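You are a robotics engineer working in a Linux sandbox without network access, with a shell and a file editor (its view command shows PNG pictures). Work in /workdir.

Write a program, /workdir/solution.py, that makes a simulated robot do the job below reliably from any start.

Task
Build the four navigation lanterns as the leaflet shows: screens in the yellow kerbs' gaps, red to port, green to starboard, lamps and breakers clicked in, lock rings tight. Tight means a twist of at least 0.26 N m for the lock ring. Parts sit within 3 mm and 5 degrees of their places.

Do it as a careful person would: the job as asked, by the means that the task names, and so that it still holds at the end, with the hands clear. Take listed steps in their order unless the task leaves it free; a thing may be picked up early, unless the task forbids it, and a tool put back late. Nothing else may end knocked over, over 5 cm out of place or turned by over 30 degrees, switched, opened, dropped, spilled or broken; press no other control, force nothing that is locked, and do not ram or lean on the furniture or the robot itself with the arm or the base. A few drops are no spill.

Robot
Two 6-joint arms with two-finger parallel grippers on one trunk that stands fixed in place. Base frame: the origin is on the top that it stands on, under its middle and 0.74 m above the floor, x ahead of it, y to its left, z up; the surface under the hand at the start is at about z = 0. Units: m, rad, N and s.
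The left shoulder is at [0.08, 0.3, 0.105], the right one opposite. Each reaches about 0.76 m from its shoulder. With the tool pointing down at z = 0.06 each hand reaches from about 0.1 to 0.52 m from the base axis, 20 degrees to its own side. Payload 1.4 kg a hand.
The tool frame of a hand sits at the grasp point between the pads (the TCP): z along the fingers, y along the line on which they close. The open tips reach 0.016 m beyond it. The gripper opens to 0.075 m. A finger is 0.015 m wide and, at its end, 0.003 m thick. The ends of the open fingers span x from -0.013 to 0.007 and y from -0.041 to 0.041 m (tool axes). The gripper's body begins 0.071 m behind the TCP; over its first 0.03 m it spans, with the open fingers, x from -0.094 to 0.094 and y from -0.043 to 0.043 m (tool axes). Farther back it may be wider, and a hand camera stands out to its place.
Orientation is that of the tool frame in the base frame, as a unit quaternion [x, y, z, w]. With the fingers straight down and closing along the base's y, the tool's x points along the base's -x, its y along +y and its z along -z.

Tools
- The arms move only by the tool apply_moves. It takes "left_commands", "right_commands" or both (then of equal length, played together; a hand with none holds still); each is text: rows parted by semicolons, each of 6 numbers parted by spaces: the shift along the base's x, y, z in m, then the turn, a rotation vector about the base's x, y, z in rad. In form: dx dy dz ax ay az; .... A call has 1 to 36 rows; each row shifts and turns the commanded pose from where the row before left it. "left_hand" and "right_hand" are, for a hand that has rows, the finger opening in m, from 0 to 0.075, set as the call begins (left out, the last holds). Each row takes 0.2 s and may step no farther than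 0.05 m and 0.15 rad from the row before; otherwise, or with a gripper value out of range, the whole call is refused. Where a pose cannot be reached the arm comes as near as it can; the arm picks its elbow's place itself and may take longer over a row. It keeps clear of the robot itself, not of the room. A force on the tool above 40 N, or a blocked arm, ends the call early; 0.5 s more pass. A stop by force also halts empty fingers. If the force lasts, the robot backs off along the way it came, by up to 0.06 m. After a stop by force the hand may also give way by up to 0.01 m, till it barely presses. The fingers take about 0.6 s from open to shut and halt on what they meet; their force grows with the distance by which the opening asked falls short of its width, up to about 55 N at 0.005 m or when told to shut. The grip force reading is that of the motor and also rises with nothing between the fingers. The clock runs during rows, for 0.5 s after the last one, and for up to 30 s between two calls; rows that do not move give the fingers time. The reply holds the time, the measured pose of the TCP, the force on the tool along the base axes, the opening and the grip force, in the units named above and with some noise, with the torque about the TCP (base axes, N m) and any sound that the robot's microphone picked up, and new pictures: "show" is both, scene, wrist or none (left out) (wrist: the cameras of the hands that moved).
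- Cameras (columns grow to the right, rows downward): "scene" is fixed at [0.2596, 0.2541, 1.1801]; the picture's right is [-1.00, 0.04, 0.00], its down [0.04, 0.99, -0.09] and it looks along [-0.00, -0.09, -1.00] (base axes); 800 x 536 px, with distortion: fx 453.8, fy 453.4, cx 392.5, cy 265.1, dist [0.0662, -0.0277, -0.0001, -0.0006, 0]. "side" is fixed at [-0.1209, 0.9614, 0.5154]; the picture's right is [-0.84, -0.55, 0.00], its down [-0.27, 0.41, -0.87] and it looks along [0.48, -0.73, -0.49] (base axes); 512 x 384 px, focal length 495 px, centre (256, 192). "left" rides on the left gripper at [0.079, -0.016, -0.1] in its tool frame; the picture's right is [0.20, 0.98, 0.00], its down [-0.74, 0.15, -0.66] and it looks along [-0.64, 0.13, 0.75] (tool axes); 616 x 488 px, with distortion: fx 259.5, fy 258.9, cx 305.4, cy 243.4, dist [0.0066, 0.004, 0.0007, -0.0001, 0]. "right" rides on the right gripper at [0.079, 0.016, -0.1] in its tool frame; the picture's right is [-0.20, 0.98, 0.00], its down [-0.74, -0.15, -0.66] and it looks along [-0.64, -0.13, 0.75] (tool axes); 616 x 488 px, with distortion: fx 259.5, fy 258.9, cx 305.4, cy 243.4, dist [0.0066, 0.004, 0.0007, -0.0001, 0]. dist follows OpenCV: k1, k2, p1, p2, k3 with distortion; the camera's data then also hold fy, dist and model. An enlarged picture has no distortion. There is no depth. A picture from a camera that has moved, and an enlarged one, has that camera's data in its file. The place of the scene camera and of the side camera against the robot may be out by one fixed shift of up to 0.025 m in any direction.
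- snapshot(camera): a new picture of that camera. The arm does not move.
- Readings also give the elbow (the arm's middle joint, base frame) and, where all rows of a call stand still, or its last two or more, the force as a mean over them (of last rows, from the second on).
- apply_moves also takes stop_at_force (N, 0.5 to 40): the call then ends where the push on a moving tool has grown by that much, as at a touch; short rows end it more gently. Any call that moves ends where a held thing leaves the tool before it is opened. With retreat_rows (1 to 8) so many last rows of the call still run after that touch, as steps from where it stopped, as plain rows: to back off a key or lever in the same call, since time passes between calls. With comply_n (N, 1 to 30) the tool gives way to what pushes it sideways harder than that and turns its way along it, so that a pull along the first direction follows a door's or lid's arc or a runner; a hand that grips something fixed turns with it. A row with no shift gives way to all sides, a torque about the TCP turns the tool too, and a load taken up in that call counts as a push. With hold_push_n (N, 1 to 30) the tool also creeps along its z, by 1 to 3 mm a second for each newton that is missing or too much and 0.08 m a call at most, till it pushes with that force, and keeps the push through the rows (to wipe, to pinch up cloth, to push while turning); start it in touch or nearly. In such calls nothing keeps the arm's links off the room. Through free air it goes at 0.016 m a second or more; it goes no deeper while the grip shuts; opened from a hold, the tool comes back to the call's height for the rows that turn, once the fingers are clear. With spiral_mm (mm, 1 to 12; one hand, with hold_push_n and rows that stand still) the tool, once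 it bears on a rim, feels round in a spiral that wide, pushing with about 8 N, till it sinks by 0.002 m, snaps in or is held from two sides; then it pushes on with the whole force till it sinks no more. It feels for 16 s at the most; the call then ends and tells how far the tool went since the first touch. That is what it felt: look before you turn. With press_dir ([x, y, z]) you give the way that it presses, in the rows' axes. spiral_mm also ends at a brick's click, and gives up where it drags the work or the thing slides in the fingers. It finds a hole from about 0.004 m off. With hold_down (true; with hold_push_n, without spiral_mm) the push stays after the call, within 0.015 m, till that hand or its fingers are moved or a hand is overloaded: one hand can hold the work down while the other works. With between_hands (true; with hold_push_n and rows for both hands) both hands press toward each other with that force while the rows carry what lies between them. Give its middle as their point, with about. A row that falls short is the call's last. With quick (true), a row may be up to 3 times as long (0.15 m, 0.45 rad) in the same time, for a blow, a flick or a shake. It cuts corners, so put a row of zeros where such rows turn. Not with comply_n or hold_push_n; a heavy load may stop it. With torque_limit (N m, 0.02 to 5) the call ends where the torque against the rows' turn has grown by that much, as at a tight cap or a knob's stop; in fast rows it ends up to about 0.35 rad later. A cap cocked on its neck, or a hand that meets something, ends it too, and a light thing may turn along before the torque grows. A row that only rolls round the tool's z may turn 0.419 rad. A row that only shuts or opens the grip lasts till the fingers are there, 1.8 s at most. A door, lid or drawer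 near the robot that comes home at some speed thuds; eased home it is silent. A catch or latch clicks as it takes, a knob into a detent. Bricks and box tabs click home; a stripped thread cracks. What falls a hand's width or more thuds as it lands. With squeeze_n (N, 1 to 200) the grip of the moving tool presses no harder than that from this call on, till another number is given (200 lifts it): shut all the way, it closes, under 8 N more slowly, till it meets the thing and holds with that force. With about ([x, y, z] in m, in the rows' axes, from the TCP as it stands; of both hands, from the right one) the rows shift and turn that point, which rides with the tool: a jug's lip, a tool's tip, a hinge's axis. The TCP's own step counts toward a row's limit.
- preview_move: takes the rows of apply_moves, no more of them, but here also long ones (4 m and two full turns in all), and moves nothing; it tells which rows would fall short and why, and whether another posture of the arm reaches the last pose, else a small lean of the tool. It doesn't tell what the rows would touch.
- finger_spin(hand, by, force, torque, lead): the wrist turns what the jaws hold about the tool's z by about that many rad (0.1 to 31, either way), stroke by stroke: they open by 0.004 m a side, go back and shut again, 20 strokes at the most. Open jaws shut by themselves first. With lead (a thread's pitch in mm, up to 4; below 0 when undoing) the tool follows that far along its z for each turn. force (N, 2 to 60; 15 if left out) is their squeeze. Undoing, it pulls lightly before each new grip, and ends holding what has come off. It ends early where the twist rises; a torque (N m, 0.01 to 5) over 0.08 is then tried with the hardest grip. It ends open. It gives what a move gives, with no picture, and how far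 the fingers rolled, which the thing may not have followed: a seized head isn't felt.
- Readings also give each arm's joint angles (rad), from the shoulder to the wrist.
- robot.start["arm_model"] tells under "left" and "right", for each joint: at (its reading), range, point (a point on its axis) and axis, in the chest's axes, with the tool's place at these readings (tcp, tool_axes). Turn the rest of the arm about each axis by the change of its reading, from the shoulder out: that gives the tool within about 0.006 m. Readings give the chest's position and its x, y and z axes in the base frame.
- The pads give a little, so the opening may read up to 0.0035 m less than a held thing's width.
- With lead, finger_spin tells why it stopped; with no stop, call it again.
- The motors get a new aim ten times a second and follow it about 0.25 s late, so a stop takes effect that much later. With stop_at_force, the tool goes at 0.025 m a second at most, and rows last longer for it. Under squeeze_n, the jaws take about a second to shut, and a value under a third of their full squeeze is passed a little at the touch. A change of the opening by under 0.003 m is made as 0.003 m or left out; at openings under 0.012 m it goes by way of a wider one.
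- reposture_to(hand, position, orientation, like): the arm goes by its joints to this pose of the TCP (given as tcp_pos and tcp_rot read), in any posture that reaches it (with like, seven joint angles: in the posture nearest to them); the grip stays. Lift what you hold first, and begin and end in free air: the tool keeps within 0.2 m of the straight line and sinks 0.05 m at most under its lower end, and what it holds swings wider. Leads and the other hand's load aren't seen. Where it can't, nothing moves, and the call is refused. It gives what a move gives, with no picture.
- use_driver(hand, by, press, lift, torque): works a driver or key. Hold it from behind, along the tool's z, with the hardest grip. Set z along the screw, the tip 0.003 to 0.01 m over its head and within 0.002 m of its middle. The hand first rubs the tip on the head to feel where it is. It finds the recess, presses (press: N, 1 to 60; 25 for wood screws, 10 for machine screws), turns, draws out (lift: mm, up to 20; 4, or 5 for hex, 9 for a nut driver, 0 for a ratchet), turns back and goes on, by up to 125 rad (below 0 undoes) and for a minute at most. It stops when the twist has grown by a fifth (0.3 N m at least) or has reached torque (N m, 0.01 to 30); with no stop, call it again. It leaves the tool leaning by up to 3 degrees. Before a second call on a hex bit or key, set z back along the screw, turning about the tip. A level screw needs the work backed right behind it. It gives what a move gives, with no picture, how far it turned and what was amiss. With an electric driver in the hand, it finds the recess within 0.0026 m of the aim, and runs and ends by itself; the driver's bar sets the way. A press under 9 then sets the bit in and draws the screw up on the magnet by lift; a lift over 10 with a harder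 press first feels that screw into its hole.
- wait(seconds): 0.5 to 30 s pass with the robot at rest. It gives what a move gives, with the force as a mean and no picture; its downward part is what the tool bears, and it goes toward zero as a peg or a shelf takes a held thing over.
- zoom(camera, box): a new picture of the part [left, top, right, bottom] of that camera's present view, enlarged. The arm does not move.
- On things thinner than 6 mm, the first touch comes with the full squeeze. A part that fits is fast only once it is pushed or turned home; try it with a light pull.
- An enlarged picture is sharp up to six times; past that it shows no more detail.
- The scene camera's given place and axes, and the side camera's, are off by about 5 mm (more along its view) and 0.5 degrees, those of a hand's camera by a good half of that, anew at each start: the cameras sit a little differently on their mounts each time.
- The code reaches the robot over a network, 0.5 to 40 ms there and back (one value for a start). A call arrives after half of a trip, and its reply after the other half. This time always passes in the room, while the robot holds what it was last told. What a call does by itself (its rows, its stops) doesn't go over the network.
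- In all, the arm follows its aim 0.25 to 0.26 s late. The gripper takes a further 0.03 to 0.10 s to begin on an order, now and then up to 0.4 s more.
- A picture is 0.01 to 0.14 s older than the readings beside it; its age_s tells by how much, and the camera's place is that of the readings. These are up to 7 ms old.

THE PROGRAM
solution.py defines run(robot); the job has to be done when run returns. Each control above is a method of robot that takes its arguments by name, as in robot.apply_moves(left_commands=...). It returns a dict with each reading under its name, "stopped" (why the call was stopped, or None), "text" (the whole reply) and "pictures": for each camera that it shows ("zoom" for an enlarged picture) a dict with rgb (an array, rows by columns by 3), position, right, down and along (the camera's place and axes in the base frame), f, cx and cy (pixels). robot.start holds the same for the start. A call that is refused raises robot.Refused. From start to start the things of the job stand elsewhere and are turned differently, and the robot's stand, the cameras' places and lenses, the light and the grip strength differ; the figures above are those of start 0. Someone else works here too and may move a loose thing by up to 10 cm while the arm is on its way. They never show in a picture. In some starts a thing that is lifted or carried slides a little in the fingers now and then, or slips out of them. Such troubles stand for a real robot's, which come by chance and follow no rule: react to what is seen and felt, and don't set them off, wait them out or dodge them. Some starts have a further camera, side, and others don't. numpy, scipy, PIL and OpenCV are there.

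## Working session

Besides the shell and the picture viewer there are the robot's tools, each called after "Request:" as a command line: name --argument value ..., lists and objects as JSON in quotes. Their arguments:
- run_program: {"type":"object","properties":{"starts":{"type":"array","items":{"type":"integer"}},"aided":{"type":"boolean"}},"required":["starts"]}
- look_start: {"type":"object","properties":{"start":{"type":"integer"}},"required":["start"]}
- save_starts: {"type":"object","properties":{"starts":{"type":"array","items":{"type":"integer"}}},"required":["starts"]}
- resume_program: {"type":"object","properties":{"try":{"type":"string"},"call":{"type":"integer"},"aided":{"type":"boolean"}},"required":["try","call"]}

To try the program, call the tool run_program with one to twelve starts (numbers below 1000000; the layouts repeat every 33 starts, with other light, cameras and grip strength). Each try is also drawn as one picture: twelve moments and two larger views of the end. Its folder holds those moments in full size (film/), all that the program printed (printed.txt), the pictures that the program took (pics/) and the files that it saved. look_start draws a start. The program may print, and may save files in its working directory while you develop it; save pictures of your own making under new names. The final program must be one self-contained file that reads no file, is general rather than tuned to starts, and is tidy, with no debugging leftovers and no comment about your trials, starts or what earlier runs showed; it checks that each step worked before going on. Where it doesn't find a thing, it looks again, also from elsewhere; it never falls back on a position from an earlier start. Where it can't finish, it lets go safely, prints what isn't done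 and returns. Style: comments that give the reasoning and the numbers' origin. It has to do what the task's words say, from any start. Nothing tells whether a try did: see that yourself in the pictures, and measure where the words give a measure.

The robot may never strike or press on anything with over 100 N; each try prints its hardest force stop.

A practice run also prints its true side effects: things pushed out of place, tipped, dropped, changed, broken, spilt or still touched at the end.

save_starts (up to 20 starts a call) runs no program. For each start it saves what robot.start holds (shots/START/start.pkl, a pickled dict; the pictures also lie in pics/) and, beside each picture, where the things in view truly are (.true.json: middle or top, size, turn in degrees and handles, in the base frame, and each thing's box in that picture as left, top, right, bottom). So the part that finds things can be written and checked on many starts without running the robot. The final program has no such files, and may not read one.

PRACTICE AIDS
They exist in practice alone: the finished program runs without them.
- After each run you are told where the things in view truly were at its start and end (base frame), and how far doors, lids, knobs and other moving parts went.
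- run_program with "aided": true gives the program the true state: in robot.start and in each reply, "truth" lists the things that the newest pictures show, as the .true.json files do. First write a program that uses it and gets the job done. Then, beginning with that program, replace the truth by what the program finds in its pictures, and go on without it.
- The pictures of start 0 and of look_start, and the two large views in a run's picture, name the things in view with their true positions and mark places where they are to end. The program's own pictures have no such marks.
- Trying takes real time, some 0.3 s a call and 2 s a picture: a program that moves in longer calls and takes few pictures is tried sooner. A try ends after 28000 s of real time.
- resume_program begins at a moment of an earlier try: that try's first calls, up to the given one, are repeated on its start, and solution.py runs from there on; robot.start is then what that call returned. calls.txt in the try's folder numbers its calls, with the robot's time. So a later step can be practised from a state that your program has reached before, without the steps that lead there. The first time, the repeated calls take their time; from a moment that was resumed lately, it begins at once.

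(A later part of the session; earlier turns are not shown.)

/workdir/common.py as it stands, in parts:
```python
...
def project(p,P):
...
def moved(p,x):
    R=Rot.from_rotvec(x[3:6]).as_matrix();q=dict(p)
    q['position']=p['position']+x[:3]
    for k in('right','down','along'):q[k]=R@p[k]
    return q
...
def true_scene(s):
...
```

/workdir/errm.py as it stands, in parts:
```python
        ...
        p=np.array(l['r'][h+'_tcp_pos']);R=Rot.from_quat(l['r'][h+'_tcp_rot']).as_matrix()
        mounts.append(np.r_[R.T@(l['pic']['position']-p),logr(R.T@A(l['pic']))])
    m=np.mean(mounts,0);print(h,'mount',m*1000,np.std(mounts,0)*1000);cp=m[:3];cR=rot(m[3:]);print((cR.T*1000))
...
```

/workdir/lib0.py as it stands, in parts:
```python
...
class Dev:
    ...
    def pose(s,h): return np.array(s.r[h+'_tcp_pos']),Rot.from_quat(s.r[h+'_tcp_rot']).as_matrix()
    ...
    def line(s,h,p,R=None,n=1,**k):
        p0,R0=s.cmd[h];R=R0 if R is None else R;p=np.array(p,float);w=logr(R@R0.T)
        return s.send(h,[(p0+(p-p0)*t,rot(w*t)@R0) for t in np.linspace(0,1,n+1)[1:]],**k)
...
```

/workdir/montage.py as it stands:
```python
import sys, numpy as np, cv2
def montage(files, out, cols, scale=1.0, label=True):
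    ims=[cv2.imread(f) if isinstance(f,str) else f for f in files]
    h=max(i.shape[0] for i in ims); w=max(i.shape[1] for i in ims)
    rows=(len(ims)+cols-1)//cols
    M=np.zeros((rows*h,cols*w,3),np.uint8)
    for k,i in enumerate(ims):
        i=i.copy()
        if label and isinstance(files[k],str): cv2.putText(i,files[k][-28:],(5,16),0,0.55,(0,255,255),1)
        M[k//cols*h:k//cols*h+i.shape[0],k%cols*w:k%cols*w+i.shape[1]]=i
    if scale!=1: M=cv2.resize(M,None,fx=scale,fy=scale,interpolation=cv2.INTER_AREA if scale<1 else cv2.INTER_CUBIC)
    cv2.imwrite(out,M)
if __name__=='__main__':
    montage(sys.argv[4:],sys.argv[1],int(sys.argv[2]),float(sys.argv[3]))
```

```bash
cd /workdir; python3 - <<'E'
from common import *
from montage import montage
L=pickle.load(open('runs/006_start0/log.pkl','rb'))
x,_=true_scene(0)
ims=[]
for k,ax in ((0,0),(1,1),(7,1)):
    l=L[k];p=moved(l['pic'],x);t=np.array(l['r']['left_tcp_pos']);R=Rot.from_quat(l['r']['left_tcp_rot']).as_matrix()
    res=.0004
    a=np.arange(-.12,.12,res);z=np.arange(-.26,.04,res)
    Z,A=np.meshgrid(z,a,indexing='ij')
    off=np.zeros(3)
    if ax==0: off[1]=.04*np.sign(R[2,1])
    P=t+R@off+A[...,None]*R[:,ax]+Z[...,None]*R[:,2]
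    uv=project(p,P).astype(np.float32);im=cv2.remap(p['rgb'],uv[...,0],uv[...,1],cv2.INTER_CUBIC)[:,:,::-1]
    im=(255*(im/255.)**.6).astype(np.uint8).copy()
    for g in np.arange(-.1,.11,.02): cv2.line(im,(int(round((g+.12)/res)),0),(int(round((g+.12)/res)),750),(0,0,255) if abs(g)<1e-6 else (0,200,200),1)
    for g in np.arange(-.24,.03,.02): cv2.line(im,(0,int(round((g+.26)/res))),(600,int(round((g+.26)/res))),(0,0,255) if abs(g)<1e-6 else (0,200,200),1)
    ims.append(im)
montage(ims,'tmp/a.png',3)
montage([l['pic']['rgb'][:,:,::-1] for l in L if l['tag']=='tips'][::2],'tmp/b.png',3)
montage([l['pic']['rgb'][:,:,::-1] for l in L if l['tag']=='part'][:20],'tmp/c.png',5,.6)
E
```

```text
(no output)
```

View /workdir/tmp/a.png

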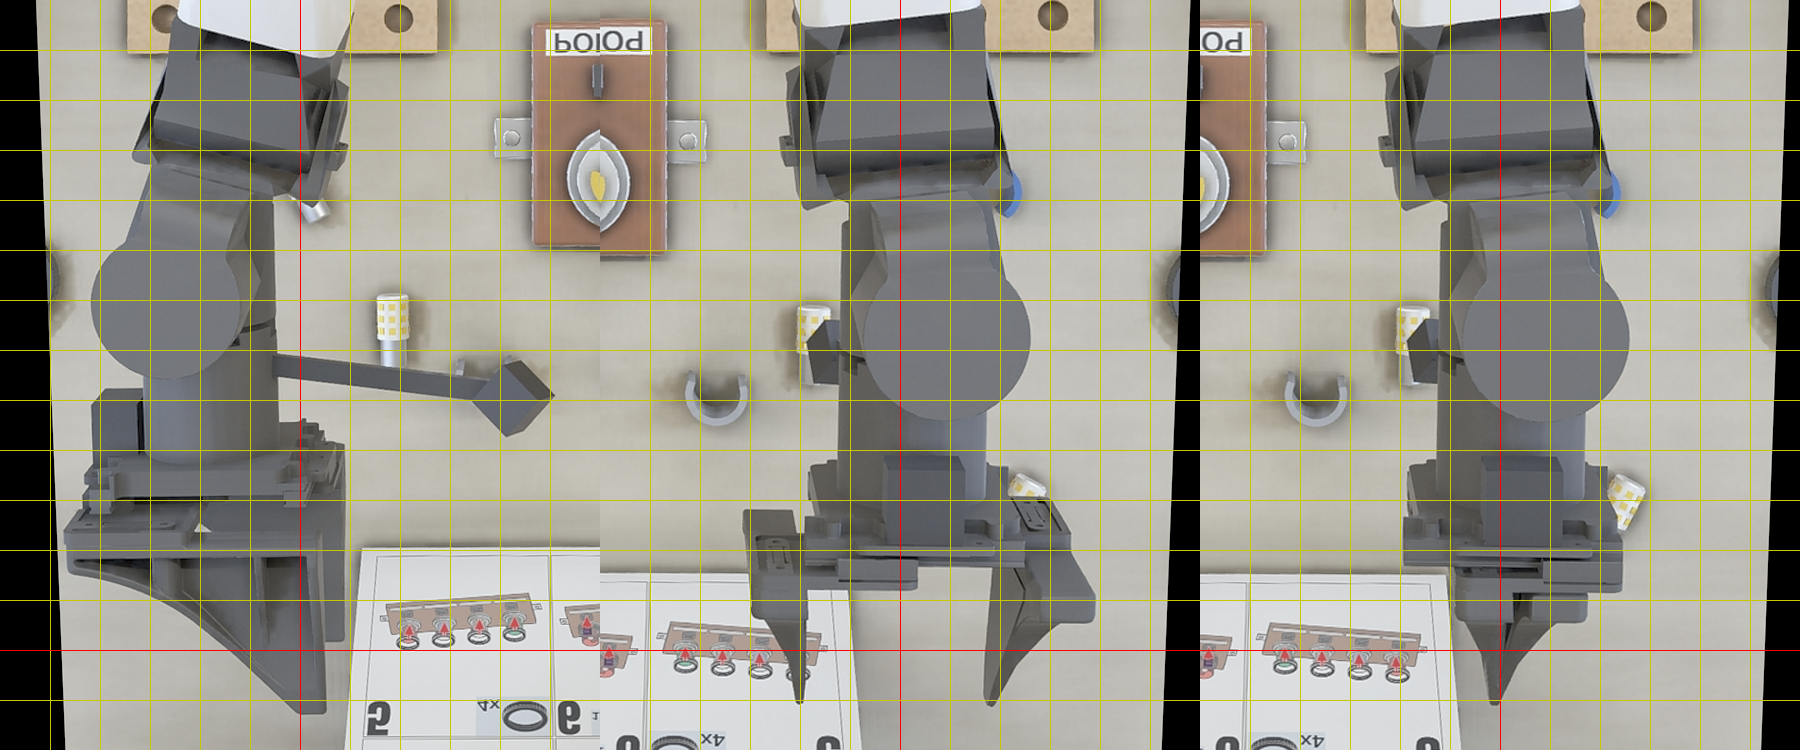

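View /workdir/tmp/b.png

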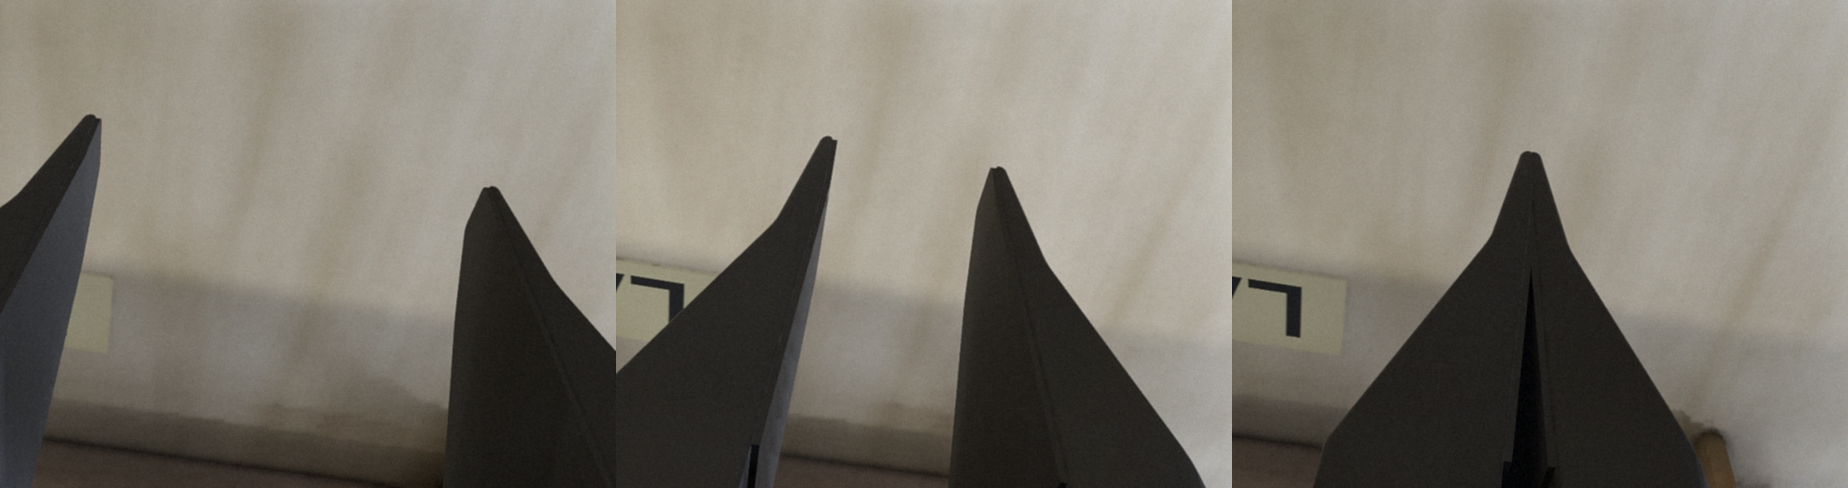

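View /workdir/tmp/c.png

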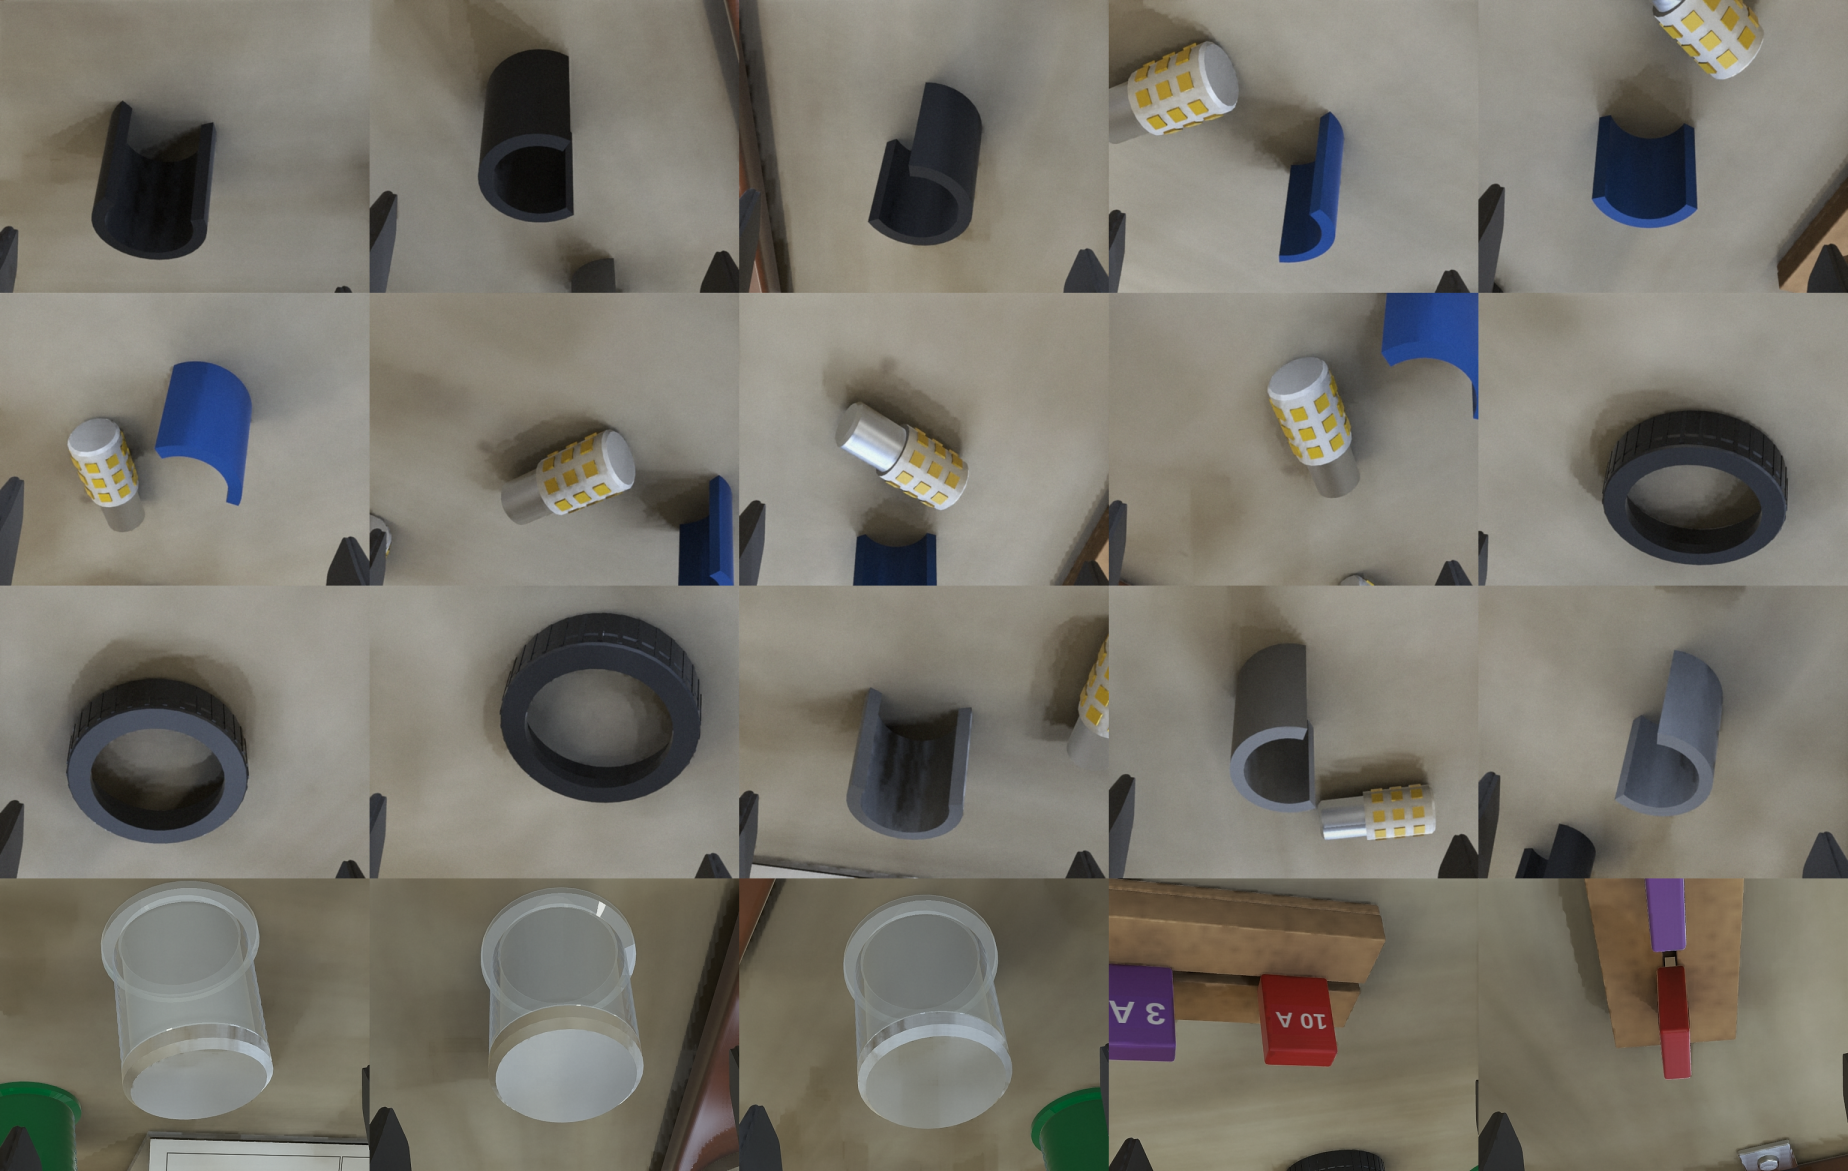

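```bash
mkdir -p /workdir/src; cd /workdir; cat > src/a_base.py <<'E'
"""Builds the four navigation lanterns in the leaflet's order: lamps, screens, lenses, lock rings, breakers.

The arms' readings are some millimetres and degrees off, and the fits leave under a millimetre of play. So every
pose comes from fitting a wire model to the edges in a picture: the scene camera finds the bar and the parts,
views of the bar calibrate each arm, and before each fit the hand's camera sees the held part and its seat together.

Poses are 4 x 4 matrices, in metres. The world frame is the base frame as the scene camera sees it, with z = 0 on
the bench.
"""
import itertools

import cv2
import numpy as np
from scipy.optimize import least_squares
from scipy.spatial.transform import Rotation

MM = 1e-3
DEG = np.pi / 180
UP = np.array([0.0, 0.0, 1.0])


class Trouble(Exception):
    """A step did not work; the caller may look again and repeat it."""


# ------------------------------------------------------------------------------------------------------- poses

def shift(x=0.0, y=0.0, z=0.0):
    T = np.eye(4)
    T[:3, 3] = x, y, z
    return T


def turn(axis, angle):
    """A turn about the x (0), y (1) or z (2) axis."""
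    T = np.eye(4)
    i, j = (axis + 1) % 3, (axis + 2) % 3
    T[i, i] = T[j, j] = np.cos(angle)
    T[j, i] = np.sin(angle)
    T[i, j] = -T[j, i]
    return T


def pose_of(six):
    """The pose with a shift six[:3] and a rotation vector six[3:]."""
    T = shift(*six[:3])
    T[:3, :3] = cv2.Rodrigues(np.array(six[3:], float))[0]
    return T


def six_of(T):
    return np.r_[T[:3, 3], Rotation.from_matrix(T[:3, :3]).as_rotvec()]


def inv(T):
    return np.linalg.inv(T)


def carry(T, points):
    return np.asarray(points) @ T[:3, :3].T + T[:3, 3]


def step_between(A, B):
    """Shift and rotation vector, along the outer axes, that take pose A to pose B."""
    return np.r_[B[:3, 3] - A[:3, 3], Rotation.from_matrix(B[:3, :3] @ A[:3, :3].T).as_rotvec()]


def stepped(T, six):
    S = pose_of(np.r_[0, 0, 0, six[3:]]) @ T
    S[:3, 3] = T[:3, 3] + six[:3]
    return S


def raised(T, height):
    return shift(z=height) @ T


def unit(v):
    return v / np.maximum(np.linalg.norm(v, axis=-1, keepdims=True), 1e-12)


def wrap(angle):
    return (angle + np.pi) % (2 * np.pi) - np.pi


def heading_of(v):
    return np.arctan2(v[1], v[0])


def lean_of(T):
    """The angle between a pose's z axis and the vertical."""
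    return np.arccos(np.clip(T[2, 2], -1, 1))


# -------------------------------------------------------------------------------------------------- kinematics
# Both arms are the same chain (lengths and limits from robot.start["arm_model"]): yaw, three parallel pitch
# joints, a sideways tilt and a roll. The TCP lies 44 mm beside the roll axis.

FOOT = {'left': np.array([0.06, 0.3, 0.0]), 'right': np.array([0.06, -0.3, 0.0])}
SHOULDER_OUT, SHOULDER_UP = 0.02, 0.105
UPPER_ARM, FOREARM, FOREARM_BEND, WRIST_LINK = 0.264, np.hypot(0.245, 0.06), np.arctan2(0.06, 0.245), 0.074
WRIST_IN_TOOL = np.array([-0.044, 0.0, -0.1662])
JOINT_LOW = np.array([-2.58, -1.535, 0.035, -1.535, -1.535, -2.059])
JOINT_HIGH = np.array([2.58, 2.059, 3.054, 1.535, 1.535, 2.059])
DOWN = np.diag([-1.0, 1.0, -1.0, 1.0])


def link_points(q):
    """Shoulder, elbow, wrist pitch joint and wrist centre, from the arm's foot."""
    fore = q[1] + q[2] - np.pi / 2 - FOREARM_BEND
    pitch = q[1] + q[2] + q[3] - np.pi
    out = np.cumsum([SHOULDER_OUT, UPPER_ARM * np.sin(q[1]), FOREARM * np.cos(fore), -WRIST_LINK * np.sin(pitch)])
    up = np.cumsum([SHOULDER_UP, UPPER_ARM * np.cos(q[1]), -FOREARM * np.sin(fore), -WRIST_LINK * np.cos(pitch)])
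    return np.c_[out * np.cos(q[0]), out * np.sin(q[0]), up]


def forward(q):
    """The tool's pose from the arm's foot."""
    T = turn(2, q[0]) @ turn(1, q[1] + q[2] + q[3] - np.pi) @ turn(0, q[4]) @ turn(2, q[5]) @ DOWN
    T[:3, 3] = link_points(q)[3] - T[:3, :3] @ WRIST_IN_TOOL
    return T


def inverse(T):
    """The elbow-up joint angles for a tool pose from the arm's foot, or None if the arm is too short."""
    wrist = carry(T, WRIST_IN_TOOL)
    yaw = heading_of(wrist)
    M = turn(2, -yaw) @ T @ DOWN
    pitch, tilt, roll = np.arctan2(M[0, 2], M[2, 2]), -np.arcsin(np.clip(M[1, 2], -1, 1)), np.arctan2(M[1, 0], M[1, 1])
    out = np.hypot(wrist[0], wrist[1]) - SHOULDER_OUT + WRIST_LINK * np.sin(pitch)
    up = wrist[2] - SHOULDER_UP + WRIST_LINK * np.cos(pitch)
    span = np.hypot(out, up)
    if not 0.03 < span < UPPER_ARM + FOREARM:
        return None
    shoulder = np.arctan2(out, up) - np.arccos((UPPER_ARM ** 2 + span ** 2 - FOREARM ** 2) / (2 * UPPER_ARM * span))
    elbow = np.pi + FOREARM_BEND - np.arccos((UPPER_ARM ** 2 + FOREARM ** 2 - span ** 2) / (2 * UPPER_ARM * FOREARM))
    return np.array([yaw, shoulder, elbow, pitch + np.pi - shoulder - elbow, tilt, roll])


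def sag_levers(q):
    """How far (m, level) the weight beyond each joint hangs out from it; the links sag in proportion."""
    points = link_points(q)
    hand = carry(forward(q), [-0.035, 0.0, -0.11])
    radial = np.array([np.cos(q[0]), np.sin(q[0]), 0.0])
    side = np.array([-radial[1], radial[0], 0.0])
    pitch = q[1] + q[2] + q[3] - np.pi
    return np.array([0.0, (points[2] - points[0]) @ radial, (hand - points[1]) @ radial, (hand - points[2]) @ radial,
                     -(hand - points[3]) @ side * np.cos(pitch), 0.0])

E
cat > src/b_vision.py <<'E'

# -------------------------------------------------------------------------------------------------- wire models

def segment(a, b, spacing):
    a, b = np.array(a, float), np.array(b, float)
    count = max(2, int(np.linalg.norm(b - a) / spacing))
    share = (np.arange(count)[:, None] + 1) / (count + 1)
    return a + (b - a) * share, np.tile(unit(b - a), (count, 1))


def arc(radius, z, spacing, first=0.0, last=2 * np.pi):
    count = max(3, int(radius * (last - first) / spacing))
    a = first + (last - first) * (np.arange(count) + 0.5) / count
    return np.c_[radius * np.cos(a), radius * np.sin(a), np.full(count, z)], np.c_[-np.sin(a), np.cos(a), 0 * a]


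def rectangle(x0, x1, y0, y1, z, spacing):
    corners = [(x0, y0, z), (x1, y0, z), (x1, y1, z), (x0, y1, z)]
    return joined([segment(corners[i], corners[(i + 1) % 4], spacing) for i in range(4)])


def joined(edges):
    return tuple(np.concatenate(column) for column in zip(*edges))


class Tube:
    """A tube round the z axis (sizes in mm), or the piece of one within `half` degrees of the x axis."""

    def __init__(self, inner, outer, bottom, top, half=180.0, rims='bt'):
        self.inner, self.outer, self.bottom, self.top = inner * MM, outer * MM, bottom * MM, top * MM
        self.half, self.rims = half * DEG, rims

    def contains(self, P, margin):
        r = np.hypot(P[..., 0], P[..., 1])
        inside = (r < self.outer + margin) & (P[..., 2] > self.bottom - margin) & (P[..., 2] < self.top + margin)
        if self.inner:
            inside &= r > self.inner - margin
        if self.half < np.pi:
            inside &= np.abs(np.arctan2(P[..., 1], P[..., 0])) < self.half + margin / self.outer
        return inside

    def edges(self, eye, spacing):
        radii = [self.outer, self.inner] if self.inner else [self.outer]
        heights = [z for z, rim in ((self.bottom, 'b'), (self.top, 't')) if rim in self.rims]
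        found = [arc(r, z, spacing, -self.half, self.half) for r in radii for z in heights]
        uprights = []
        if np.hypot(eye[0], eye[1]) > self.outer:
            spread = np.arccos(self.outer / np.hypot(eye[0], eye[1]))
            uprights = [(self.outer, a) for a in wrap(heading_of(eye) + np.array([-spread, spread]))
                        if abs(a) <= self.half]
        if self.half < np.pi:
            uprights += list(itertools.product(radii, (-self.half, self.half)))
            for a, z in itertools.product((-self.half, self.half), heights):
                found.append(segment(*[(r * np.cos(a), r * np.sin(a), z) for r in radii], spacing))
        for r, a in uprights:
            found.append(segment(*[(r * np.cos(a), r * np.sin(a), z) for z in (self.bottom, self.top)], spacing))
        return found

    def hull(self):
        return np.vstack([arc(self.outer, z, self.outer / 3, -self.half, self.half)[0]
                          for z in (self.bottom, self.top)])


class Block:
    """A box centred on the z axis (sizes in mm)."""

    def __init__(self, depth, width, bottom, top):
        self.x, self.y, self.bottom, self.top = depth / 2 * MM, width / 2 * MM, bottom * MM, top * MM

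    def contains(self, P, margin):
        return ((np.abs(P[..., 0]) < self.x + margin) & (np.abs(P[..., 1]) < self.y + margin)
                & (P[..., 2] > self.bottom - margin) & (P[..., 2] < self.top + margin))

    def edges(self, eye, spacing):
        found = [rectangle(-self.x, self.x, -self.y, self.y, z, spacing) for z in (self.bottom, self.top)]
        return found + [segment((x, y, self.bottom), (x, y, self.top), spacing)
                        for x in (-self.x, self.x) for y in (-self.y, self.y)]

    def hull(self):
        return np.array(list(itertools.product((-self.x, self.x), (-self.y, self.y), (self.bottom, self.top))))


def sight_lines(P, eye, reach):
    """Points along the lines of sight from P toward the eye, closest together near P."""
    steps = np.linspace(0.15, 1, 24) ** 2 * reach
    return P[:, None] + unit(eye - P)[:, None] * steps[None, :, None]


class Shape:
    """A rigid thing made of tubes and blocks. Its origin is the middle of its underside, z is its axis."""

    def __init__(self, *solids):
        self.solids = solids
        self.hull = np.vstack([solid.hull() for solid in solids])
        self.height = self.hull[:, 2].max()
        self.radius = np.hypot(self.hull[:, 0], self.hull[:, 1]).max()

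    def contains(self, P, margin):
        return np.any([solid.contains(P, margin) for solid in self.solids], axis=0)

    def wires(self, eye):
        """Points and tangents of the edges seen from `eye`, and the colour step across them (None: any)."""
        P, T = joined([edge for solid in self.solids for edge in solid.edges(eye, 1.6 * MM)])
        seen = ~self.contains(sight_lines(P, eye, 0.06), -0.15 * MM).any(axis=1)
        return P[seen], T[seen], None


# ----------------------------------------------------------------------------------------------------- pictures

class View:
    """One picture with its camera's pose (x right, y down, z along the view)."""

    def __init__(self, picture):
        self.rgb = np.asarray(picture['rgb'])
        self.size = np.array(self.rgb.shape[1::-1])
        self.pose = shift(*picture['position'])
        axes = np.array([picture['right'], picture['down'], picture['along']]).T
        self.pose[:3, :3] = Rotation.from_matrix(axes).as_matrix()
        self.focal = np.array([picture['f'], picture.get('fy') or picture['f']])
        self.centre = np.array([picture['cx'], picture['cy']]) - 0.5  # cx, cy count from the picture's corner
        self.dist = picture.get('dist')
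        self.covered = np.zeros(self.rgb.shape[:2], np.uint8)
        self._smooth = {}

    def project(self, P):
        C = (np.asarray(P) - self.pose[:3, 3]) @ self.pose[:3, :3]
        depth = np.maximum(C[..., 2], 1e-3)
        x, y = np.clip(C[..., 0] / depth, -50, 50), np.clip(C[..., 1] / depth, -50, 50)
        if self.dist is not None:
            k1, k2, p1, p2, k3 = self.dist
            r2 = np.minimum(x * x + y * y, 2.5)  # the polynomial holds only as far out as the picture's corners
            gain = 1 + r2 * (k1 + r2 * (k2 + r2 * k3))
            x, y = (x * gain + 2 * p1 * x * y + p2 * (r2 + 2 * x * x),
                    y * gain + 2 * p2 * x * y + p1 * (r2 + 2 * y * y))
        return np.stack([x, y], axis=-1) * self.focal + self.centre

    def shows(self, pixels, border=3):
        inside = ((pixels > border) & (pixels < self.size - 1 - border)).all(axis=-1)
        at = np.clip(np.round(pixels), 0, self.size - 1).astype(int)
        return inside & (self.covered[at[..., 1], at[..., 0]] == 0)

    def cover(self, points, margin=2):
        """Marks the outline of a convex thing as hiding whatever lies behind it."""
        outline = cv2.convexHull(np.round(self.project(points)).astype(np.int32))
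        cv2.fillConvexPoly(self.covered, outline, 1)
        cv2.polylines(self.covered, [outline], True, 1, 2 * margin)

    def smooth(self, blur):
        if blur not in self._smooth:
            self._smooth[blur] = cv2.GaussianBlur(self.rgb.astype(np.float32), (0, 0), blur)
        return self._smooth[blur]

    def sample(self, pixels, blur=1.0):
        """Colours at a two-dimensional array of pixel places."""
        pixels = pixels.astype(np.float32)
        return cv2.remap(self.smooth(blur), pixels[..., 0], pixels[..., 1], cv2.INTER_LINEAR,
                         borderMode=cv2.BORDER_REPLICATE)

    def scale_at(self, point):
        """Pixels to the metre at a point."""
        return self.focal[0] / max((point - self.pose[:3, 3]) @ self.pose[:3, 2], 0.02)


def outline_in(view, shape, T, hidden=None):
    """A shape's visible edge points: in its own frame, as pixels, their normals in the picture, colour steps."""
    P, tangents, steps = shape.wires(carry(inv(T), view.pose[:3, 3]))
    W = carry(T, P)
    pixels = view.project(W)
    along = unit(view.project(carry(T, P + 1e-4 * tangents)) - pixels)
    keep = view.shows(pixels)
    if hidden is not None and keep.any():
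        keep[keep] = ~hidden(sight_lines(W[keep], view.pose[:3, 3], 0.09)).any(axis=1)
    return P[keep], pixels[keep], np.c_[along[:, 1], -along[:, 0]][keep], None if steps is None else steps[keep]


def edge_strength(change, steps):
    """How strongly a colour change looks like the edge; rows of `change` belong to rows of `steps`."""
    if steps is None:
        return np.linalg.norm(change, axis=-1)
    return (change * steps[:, None]).sum(axis=-1)


def nearest_edges(view, pixels, normals, steps, reach):
    """For each point, how far along its normal the best edge lies (pixels) and how strong that is."""
    offsets = np.arange(-np.ceil(reach) - 1, np.ceil(reach) + 1.1, 0.5)
    colours = view.sample(pixels[:, None] + normals[:, None] * offsets[None, :, None], 1.0)
    strength = edge_strength(colours[:, 2:] - colours[:, :-2], steps)
    before, here, after = strength[:, :-2], strength[:, 1:-1], strength[:, 2:]
    offsets = offsets[2:-2]
    # A weak edge where the model expects one counts for as much as a strong one at the end of the search.
    merit = np.where((here >= before) & (here >= after), np.maximum(here, 0), 0) ** 0.5 / (1 + (offsets / reach) ** 2)
    best = merit.argmax(axis=1)
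    row = np.arange(len(pixels))
    a, b, c = before[row, best], here[row, best], after[row, best]
    found = merit[row, best] > 0
    return offsets[best] + found * 0.25 * (a - c) / np.minimum(a - 2 * b + c, -1e-6), np.where(found, b, 0)


class Fit:
    """A fitted pose, the share of the model's edges found in the pictures, and how well each axis is known."""

    def __init__(self, pose, support, count=0, information=None):
        self.pose, self.support, self.count, self.information = pose, support, count, information


def fit_pose(views, shape, start, frame, sigma, reaches, hidden=None, expected=None):
    """Moves a shape from `start` until its edges lie on the pictures' edges.

    The pose is expected within `sigma` (three shifts, three turns, along and about the axes of `frame`) of
    `expected`. `reaches` are the search distances of the successive passes in metres at the shape.
    """
    expected = start if expected is None else expected
    local = inv(frame) @ expected
    x = six_of(inv(frame) @ start @ inv(local))
    stiffness = np.diag(np.asarray(sigma, float) ** -2)
    support, count, information = 0.0, 0, np.zeros((6, 6))
    for reach in reaches:
        T = frame @ pose_of(x) @ local
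        rows, gaps, weights, widths = [], [], [], []
        for view in views:
            P, pixels, normals, steps = outline_in(view, shape, T, hidden)
            if len(P) < 5:
                continue
            W = carry(T, P)
            span = float(np.clip(reach * view.scale_at(np.median(W, axis=0)), 2.0, 40.0))
            gap, strength = nearest_edges(view, pixels, normals, steps, span)
            moves = [frame @ pose_of(x + 1e-5 * axis) @ local for axis in np.eye(6)]
            rows.append(np.array([((view.project(carry(M, P)) - pixels) * normals).sum(axis=1) / 1e-5
                                  for M in moves]).T)
            gaps.append(gap)
            weights.append(np.clip((strength - 1.5) / 5, 0, 1))  # grain alone gives steps of about 1.5 grey levels
            widths.append(np.full(len(P), max(span / 4, 0.5)))
        if not rows:
            return Fit(T, 0.0, 0, information)
        J, gap, weight, width = (np.concatenate(column) for column in (rows, gaps, weights, widths))
        dx = np.zeros(6)
        for _ in range(6):
            # Neighbouring points err alike, so each counts as if it were good to 1.5 pixels only.
            w = weight / (1 + ((gap - J @ dx) / width) ** 2) / 1.5 ** 2
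            information = J.T * w @ J
            dx = np.linalg.solve(information + stiffness, J.T * w @ gap - stiffness @ x)
        x = x + dx
        count = len(gap)
        support = float(np.mean(np.minimum(2 * weight, 1) * (np.abs(gap - J @ dx) < 1.2)))
    return Fit(frame @ pose_of(x) @ local, support, count, information)


def best_shift(view, shape, T, reach, hidden=None):
    """Slides a shape's outline over the picture by up to `reach` (m); gives the best score and pixel shift."""
    P, pixels, normals, steps = outline_in(view, shape, T, hidden)
    if len(P) < 10:
        return 0.0, np.zeros(2)
    span = reach * view.scale_at(np.median(carry(T, P), axis=0))
    stride = float(np.clip(np.round(span / 10), 1, 3))
    pick = np.linspace(0, len(P) - 1, min(len(P), 160)).astype(int)
    pixels, normals, steps = pixels[pick], normals[pick], None if steps is None else steps[pick]
    line = np.arange(-int(span / stride), int(span / stride) + 1) * stride
    slides = np.array([s for s in itertools.product(line, line) if np.hypot(*s) <= span + 1])
    at = pixels[:, None] + slides[None]
    across = normals[:, None] * stride
    strength = edge_strength(view.sample(at + across, stride) - view.sample(at - across, stride), steps)
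    score = (strength / (np.abs(strength) + 15)).mean(axis=0)  # saturates, so that many edges beat a few bright ones
    return float(score.max()), slides[score.argmax()]


def slid(view, T, pixels, point, level=True):
    """The pose T shifted so that `point` moves by `pixels` in the picture: level, or else square to the view."""
    axes = np.eye(3)[:2] if level else view.pose[:3, :2].T
    J = np.array([view.project(point + 1e-3 * axis) - view.project(point) for axis in axes]).T / 1e-3
    return shift(*(np.linalg.solve(J, pixels) @ axes)) @ T

E
cat > src/c_models.py <<'E'

# ------------------------------------------------------------------------------------------- the bar and its parts
# Sizes in mm, measured with these same edge fits from many sides. The bar's frame lies on the bench midway between
# the lanterns: x points away from the labels, y toward port.

BOARD_TOP, FOOT_TOP, NECK_TOP, COLLAR_TOP, HOLDER_TOP = 18 * MM, 25.7 * MM, 35.8 * MM, 41.2 * MM, 29.9 * MM
BOARD = (-89 * MM, 39 * MM, -184 * MM, 184 * MM)
STATION_Y = np.array([135, 45, -45, -135]) * MM  # port, masthead, stern, starboard
HOLDER_X = -56 * MM
# Each yellow kerb's middle and half width; a screen stands opposite, with 4 degrees of play at either end.
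KERBS = np.array([(56.25, 52.1), (0, 108.2), (180, 63.2), (-56.25, 52.1)]) * DEG

LAMP = Shape(Tube(0, 7.5, 0, 16, rims='b'), Tube(0, 9, 16, 42))
WIDE_SCREEN = Shape(Tube(13, 17, 0, 36, half=123.75))
MEDIUM_SCREEN = Shape(Tube(13, 17, 0, 36, half=112.5))
NARROW_SCREEN = Shape(Tube(13, 17, 0, 36, half=67.5))
LENS = Shape(Tube(0, 24, 0, 3), Tube(0, 21, 3, 48.5, rims='t'), Tube(0, 19.5, 48.5, 50, rims='t'))
RING = Shape(Tube(22, 29, 0, 14))
BREAKER = Shape(Block(4, 15, 0, 10), Block(8, 20, 10, 34))


class Bar:
    """The bar's edges, each with the colour step from outside to inside, and the parts that stand on it."""

    PALE, YELLOW, BLACK = np.array([0, 0.6, 0.8]), np.array([0.45, 0.35, -0.82]), np.array([-0.9, 0.1, 0.4])
    BRIGHT, BROWN = np.full(3, 0.577), np.array([0, -0.8, -0.6])
    ANY, FAR, NEAR = 0, 1, -1  # a top rim is an outline only on its far side, a bottom rim on its near side

    def __init__(self):
        self.standing = []
        edges = [(rectangle(*BOARD, BOARD_TOP, 8 * MM), self.BROWN, self.FAR)]
        for y, (middle, half) in zip(STATION_Y, KERBS):
            holder = (HOLDER_X - 9 * MM, HOLDER_X + 9 * MM, -15 * MM, 15 * MM)
            kerb = (middle - half, middle + half)
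            for (P, T), step, side in (
                    (rectangle(-85.5 * MM, -70.4 * MM, -42 * MM, 42 * MM, BOARD_TOP, 3.5 * MM), self.PALE, self.ANY),
                    (arc(29.9 * MM, BOARD_TOP, 4 * MM), self.PALE, self.NEAR),
                    (arc(29.9 * MM, FOOT_TOP, 4 * MM), self.PALE, self.FAR),
                    (arc(24.5 * MM, NECK_TOP, 5 * MM), self.BRIGHT, self.ANY),
                    (arc(8.25 * MM, COLLAR_TOP, 2.5 * MM), -self.BRIGHT, self.ANY),
                    (arc(12 * MM, COLLAR_TOP, 2.5 * MM, *kerb), -self.YELLOW, self.ANY),
                    (arc(17 * MM, COLLAR_TOP, 2.5 * MM, *kerb), self.YELLOW, self.FAR),
                    (rectangle(*holder, HOLDER_TOP, 3 * MM), self.BLACK, self.FAR),
                    (rectangle(*holder, BOARD_TOP, 3 * MM), self.BLACK, self.NEAR)):
                edges.append(((P + [0, y, 0], T), step, side))
        self.points, self.tangents = joined([edge for edge, _, _ in edges])
        self.steps = np.concatenate([np.tile(step, (len(edge[0]), 1)) for edge, step, _ in edges])
        self.sides = np.concatenate([np.full(len(edge[0]), side) for edge, _, side in edges])
        self.lantern = Shape(Tube(0, 29.9, 0, FOOT_TOP / MM), Tube(0, 24.5, 0, NECK_TOP / MM),
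                             Tube(8.25, 12, 0, COLLAR_TOP / MM))
        self.holder = Block(18, 30, 0, HOLDER_TOP / MM)

    def contains(self, P, margin):
        """Whether points lie in a lantern's base or a breaker's holder."""
        nearest = STATION_Y[np.clip(np.round((STATION_Y[0] - P[..., 1]) / 0.09), 0, 3).astype(int)]
        Q = P - nearest[..., None] * [0, 1, 0]
        return self.lantern.contains(Q, margin) | self.holder.contains(Q - [HOLDER_X, 0, 0], margin)

    def wires(self, eye):
        outward = np.c_[self.tangents[:, 1], -self.tangents[:, 0], np.zeros(len(self.points))]
        facing = (outward * unit(eye - self.points)).sum(axis=1)
        seen = (self.sides == self.ANY) | (self.sides * facing < -0.05)
        seen[seen] = ~self.contains(sight_lines(self.points[seen], eye, 0.04), -0.5 * MM).any(axis=1)
        return self.points[seen], self.tangents[seen], self.steps[seen]


# ---------------------------------------------------------------------------------------------------- the hand
# In the tool's frame. A finger is a wedge: its front edge runs straight at x = 7 mm, its tip is a 10 mm flat at
# z = 16 mm, and its back slopes up to the slide. Rows: z, x of the back, thickness (mm).

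FINGER = np.array([(16, -3, 3), (-2, -21, 9), (-28, -50, 34), (-42, -94, 36), (-56, -94, 36)]) * MM
FINGER_FRONT = 7 * MM
TIP = 16 * MM
FULLY_OPEN = 0.075


def finger_pieces(opening):
    """The fingers and the slide as convex pieces, each given by its corners."""
    pieces = []
    for side, k in itertools.product((-1, 1), range(len(FINGER) - 1)):
        pieces.append(np.array([(x, side * (opening / 2 + y), z) for z, back, thick in FINGER[k:k + 2]
                                for x, y in ((FINGER_FRONT, 0), (FINGER_FRONT, thick), (back, 0), (back, thick / 2))]))
    return pieces + [np.array(list(itertools.product((-0.094, 0.01), (-0.043, 0.043), (-0.09, -0.048))))]


def in_fingers(P, opening, margin):
    """Whether points (tool frame) lie in a finger."""
    z, out = P[..., 2], np.abs(P[..., 1]) - opening / 2
    back, thick = (np.interp(-z, -FINGER[:, 0], FINGER[:, k]) for k in (1, 2))
    return ((z < TIP + margin) & (P[..., 0] < FINGER_FRONT + margin) & (P[..., 0] > back - margin)
            & (out > -margin) & (out < thick + margin))

E
cat > dev.py <<'E'
import pickle,glob,json,sys,os
exec(''.join(open(f).read() for f in sorted(glob.glob('/workdir/src/[a-y]_*.py'))))
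np.set_printoptions(precision=2,suppress=True,linewidth=190)
from montage import montage
def draw(view,shape,T,hidden=None,im=None,col=(0,255,0),k=2):
    if im is None: im=cv2.resize((255*(view.rgb[:,:,::-1]/255.)**.7).astype(np.uint8),None,fx=k,fy=k,interpolation=cv2.INTER_CUBIC)
    for a in outline_in(view,shape,T,hidden)[1]: cv2.circle(im,tuple(np.round((a+.5)*k-.5).astype(int)),1,col,-1)
    return im
def show6(T): 
    s=six_of(T);return np.r_[s[:3]*1000,s[3:]/DEG]
E
cat > t1.py <<'E'
from dev import *
L=pickle.load(open('runs/005_start0/log.pkl','rb'));g,V=pickle.load(open('tmp/ba.pkl','rb'))
B=shift(.3344,.0484);bar=Bar()
import time
for k,q in V[::6]:
    t=time.time()
    vs=[View(L[j]['pic']) for j in(k,k+1)];true=View(dict(q,rgb=vs[0].rgb)).pose
    h=L[k]['cam'];tool=shift(*L[k]['r'][h+'_tcp_pos']);tool[:3,:3]=Rotation.from_quat(L[k]['r'][h+'_tcp_rot']).as_matrix()
    for v in vs:
        for p in finger_pieces(.075): v.cover(carry(tool,p),4)
    s,d=best_shift(vs[0],bar,B,.03)
    P=outline_in(vs[0],bar,B)[0]
    T=slid(vs[0],B,d,carry(B,np.median(P,0)),False)
    f=fit_pose(vs[:1],bar,T,tool,[.01]*3+[.07]*3,[.01,.007,.005,.003,.002,.001],expected=B)
    f2=fit_pose(vs,bar,f.pose,tool,[.01]*3+[.07]*3,[.001,.001],expected=B)
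    e=lambda f:show6(inv(tool)@B@inv(f.pose)@vs[0].pose@inv(true)@tool)
    print(k,round(s,2),d,round(f.support,2),f.count,e(f),e(f2),round(time.time()-t,2))
im=draw(vs[0],bar,f.pose);im[cv2.resize(vs[0].covered,None,fx=2,fy=2)>0,2]=150;cv2.imwrite('tmp/a.png',im)
E
python3 t1.py
```

```text
9 0.44 [-3.  3.] 0.86 747 [ 0.17 -0.16 -0.27 -0.07 -0.1   0.03] [ 0.07 -0.07 -0.25 -0.06 -0.09  0.04] 0.08
21 0.67 [0. 9.] 0.91 353 [ 0.05 -0.8  -0.29 -0.41  0.01 -0.07] [ 0.06 -0.33 -0.15 -0.19 -0.01  0.02] 0.05
33 0.42 [0. 9.] 0.84 624 [ 0.31 -0.44 -0.5  -0.22 -0.16  0.05] [ 0.09 -0.25 -0.38 -0.13 -0.04  0.04] 0.06
45 0.71 [-6.  3.] 0.9 574 [ 0.55  0.07 -0.13  0.04 -0.31 -0.01] [ 0.49  0.18 -0.06  0.05 -0.26 -0.  ] 0.06
57 0.46 [ 9. 15.] 0.89 431 [ 0.03 -0.09 -0.22 -0.1   0.03 -0.03] [-0.02 -0.07 -0.33 -0.11  0.11 -0.01] 0.05
69 0.74 [ 0. -6.] 0.93 200 [ 0.81  0.16 -0.72  0.15 -0.44  0.07] [ 0.64  0.04 -0.57  0.05 -0.39  0.02] 0.05
81 0.55 [ 0. -3.] 0.95 575 [ 0.21  0.29 -0.22  0.19 -0.14 -0.01] [ 0.15  0.27 -0.17  0.16 -0.1  -0.  ] 0.05
93 0.47 [ 0. -3.] 0.94 516 [ 0.05  0.15 -0.32  0.1   0.05 -0.  ] [-0.05  0.16 -0.21  0.12  0.09 -0.01] 0.05
105 0.51 [ 6. -6.] 0.91 303 [ 0.18  0.12 -0.45  0.14 -0.06  0.  ] [ 0.23  0.19 -0.4   0.16 -0.1   0.01] 0.05
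117 0.71 [3. 0.] 0.91 199 [ 0.14  0.02 -0.39 -0.06 -0.15 -0.05] [ 0.25  0.09 -0.45 -0.   -0.25 -0.06] 0.05
```

View /workdir/tmp/a.png

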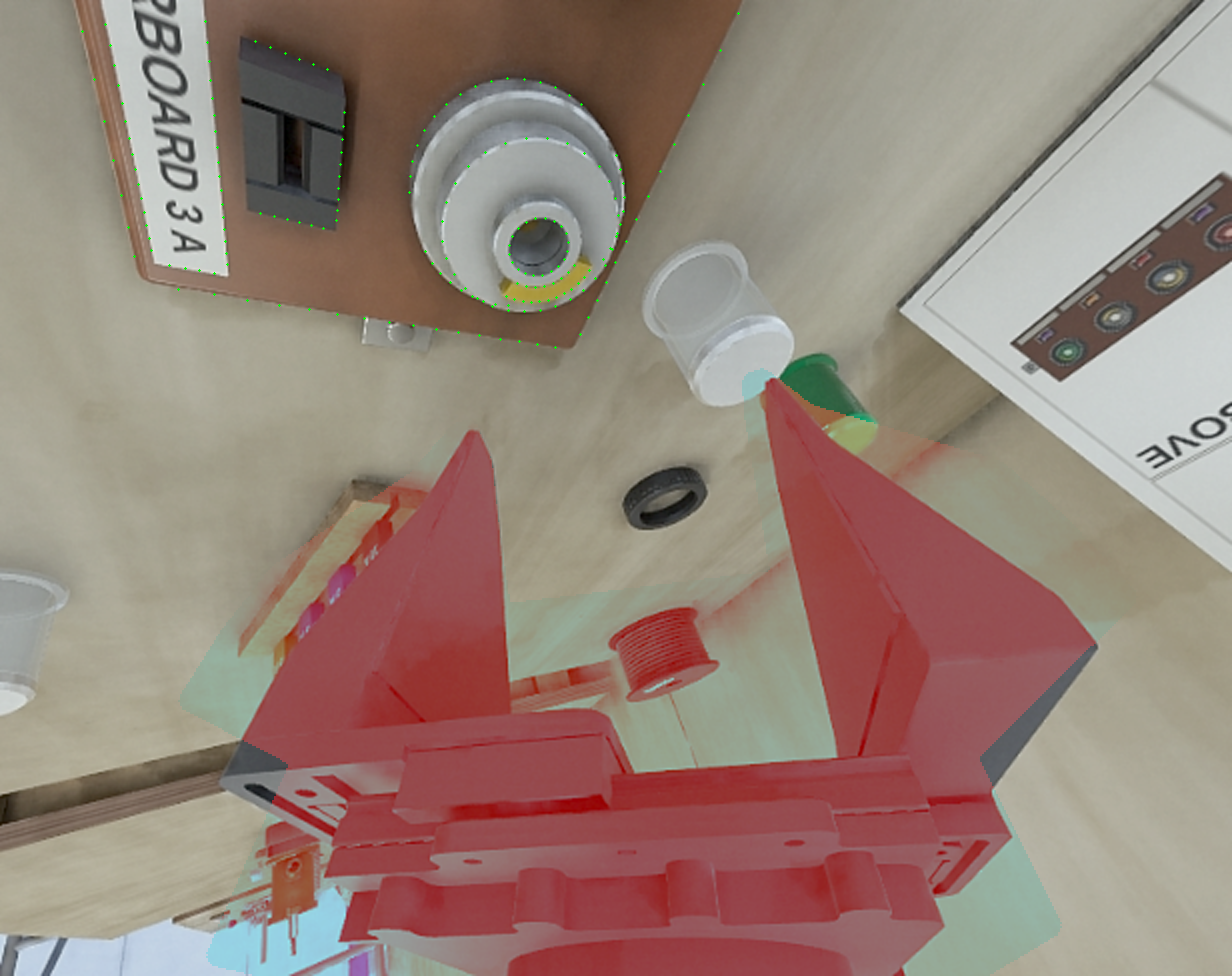

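```bash
cd /workdir; cat > t2.py <<'E'
from dev import *
L=pickle.load(open('runs/006_start0/log.pkl','rb'))
L5=pickle.load(open('runs/005_start0/log.pkl','rb'))
def tool(l):
    h=l['cam'];T=shift(*l['r'][h+'_tcp_pos']);T[:3,:3]=Rotation.from_quat(l['r'][h+'_tcp_rot']).as_matrix();return T
mount={h:pose_of(np.mean([six_of(inv(tool(l))@View(l['pic']).pose) for l in L5 if l['cam']==h],0)) for h in FOOT}
for h in FOOT:print(h,mount[h]*1000)
# apex of each finger in the tip zooms
obs=[]
for l in L:
    if l['tag']!='tips':continue
    v=View(l['pic']);v.pose=mount['left'];w=l['r']['left_gripper_width']
    if w<.01: continue
    g=cv2.GaussianBlur(v.rgb.mean(2).astype(np.float32),(0,0),1)
    for s in(-1,1):
        u=v.project(np.array([.007,s*(w/2+.001),.016]));x0,y0=(u-40).astype(int);x0=max(x0,0)
        m=g[y0:y0+80,x0:x0+80]<115;ys,xs=np.nonzero(m);k=ys<ys.min()+4
        obs.append((v,s,w,np.array([xs[k].mean()+x0,ys.min()+y0-.5])))
def res(x): return np.concatenate([v.project(np.array([.007,s*(w/2+x[3]),.016])-x[:3])-u for v,s,w,u in obs])
r=least_squares(res,np.zeros(4),x_scale=1e-3);print(r.x*1000,r.fun)
off=r.x[:3]
I=np.array([l['pic']['rgb'] for l in L5 if l['cam']=='left' and l['pic']['f']<270]);im=np.percentile(I,60,axis=0).astype(np.uint8)
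v=View(dict(L5[9]['pic'],rgb=im));v.pose=shift(*off)@mount['left']
ims=[]
res=.0003
Z,Y=np.meshgrid(np.arange(-.1,.03,res),np.arange(-.09,.09,res),indexing='ij')
a=v.sample(v.project(np.stack([0*Z+.007,Y,Z],-1)),.3)
Z,X=np.meshgrid(np.arange(-.1,.03,res),np.arange(-.1,.02,res),indexing='ij')
b=v.sample(v.project(np.stack([X,0*Z+.0375,Z],-1)),.3)
for im,x0 in((a,-.09),(b,-.1)):
    im=(255*(im[:,:,::-1]/255.)**.6).astype(np.uint8).copy()
    for g in np.arange(-.1,.11,.01):
        c=(0,0,255) if abs(g)<1e-6 else (0,200,200)
        k=int(round((g-x0)/res));im[:,k:k+1][::3]=c;k=int(round((g+.1)/res));im[k:k+1][:,::3]=c
    ims.append(im)
cv2.imwrite('tmp/a.png',cv2.resize(np.hstack(ims),None,fx=1.5,fy=1.5))
E
python3 t2.py
```

```text
left [[ 201.77 -739.16 -642.6    78.7 ]
 [ 979.43  152.39  132.25  -16.54]
 [   0.17 -656.07  754.7  -100.1 ]
 [   0.      0.      0.   1000.  ]]
right [[-204.14 -738.59 -642.5    78.65]
 [ 978.94 -154.24 -133.73   16.07]
 [  -0.33 -656.27  754.53  -99.9 ]
 [   0.      0.      0.   1000.  ]]
[ 1.68  0.88 -2.36  1.57] [-0.21  0.8   0.08 -0.58 -0.02  0.83  0.01 -0.2  -0.11  0.16  0.24 -0.79 -0.    0.15  0.04 -0.45]
```

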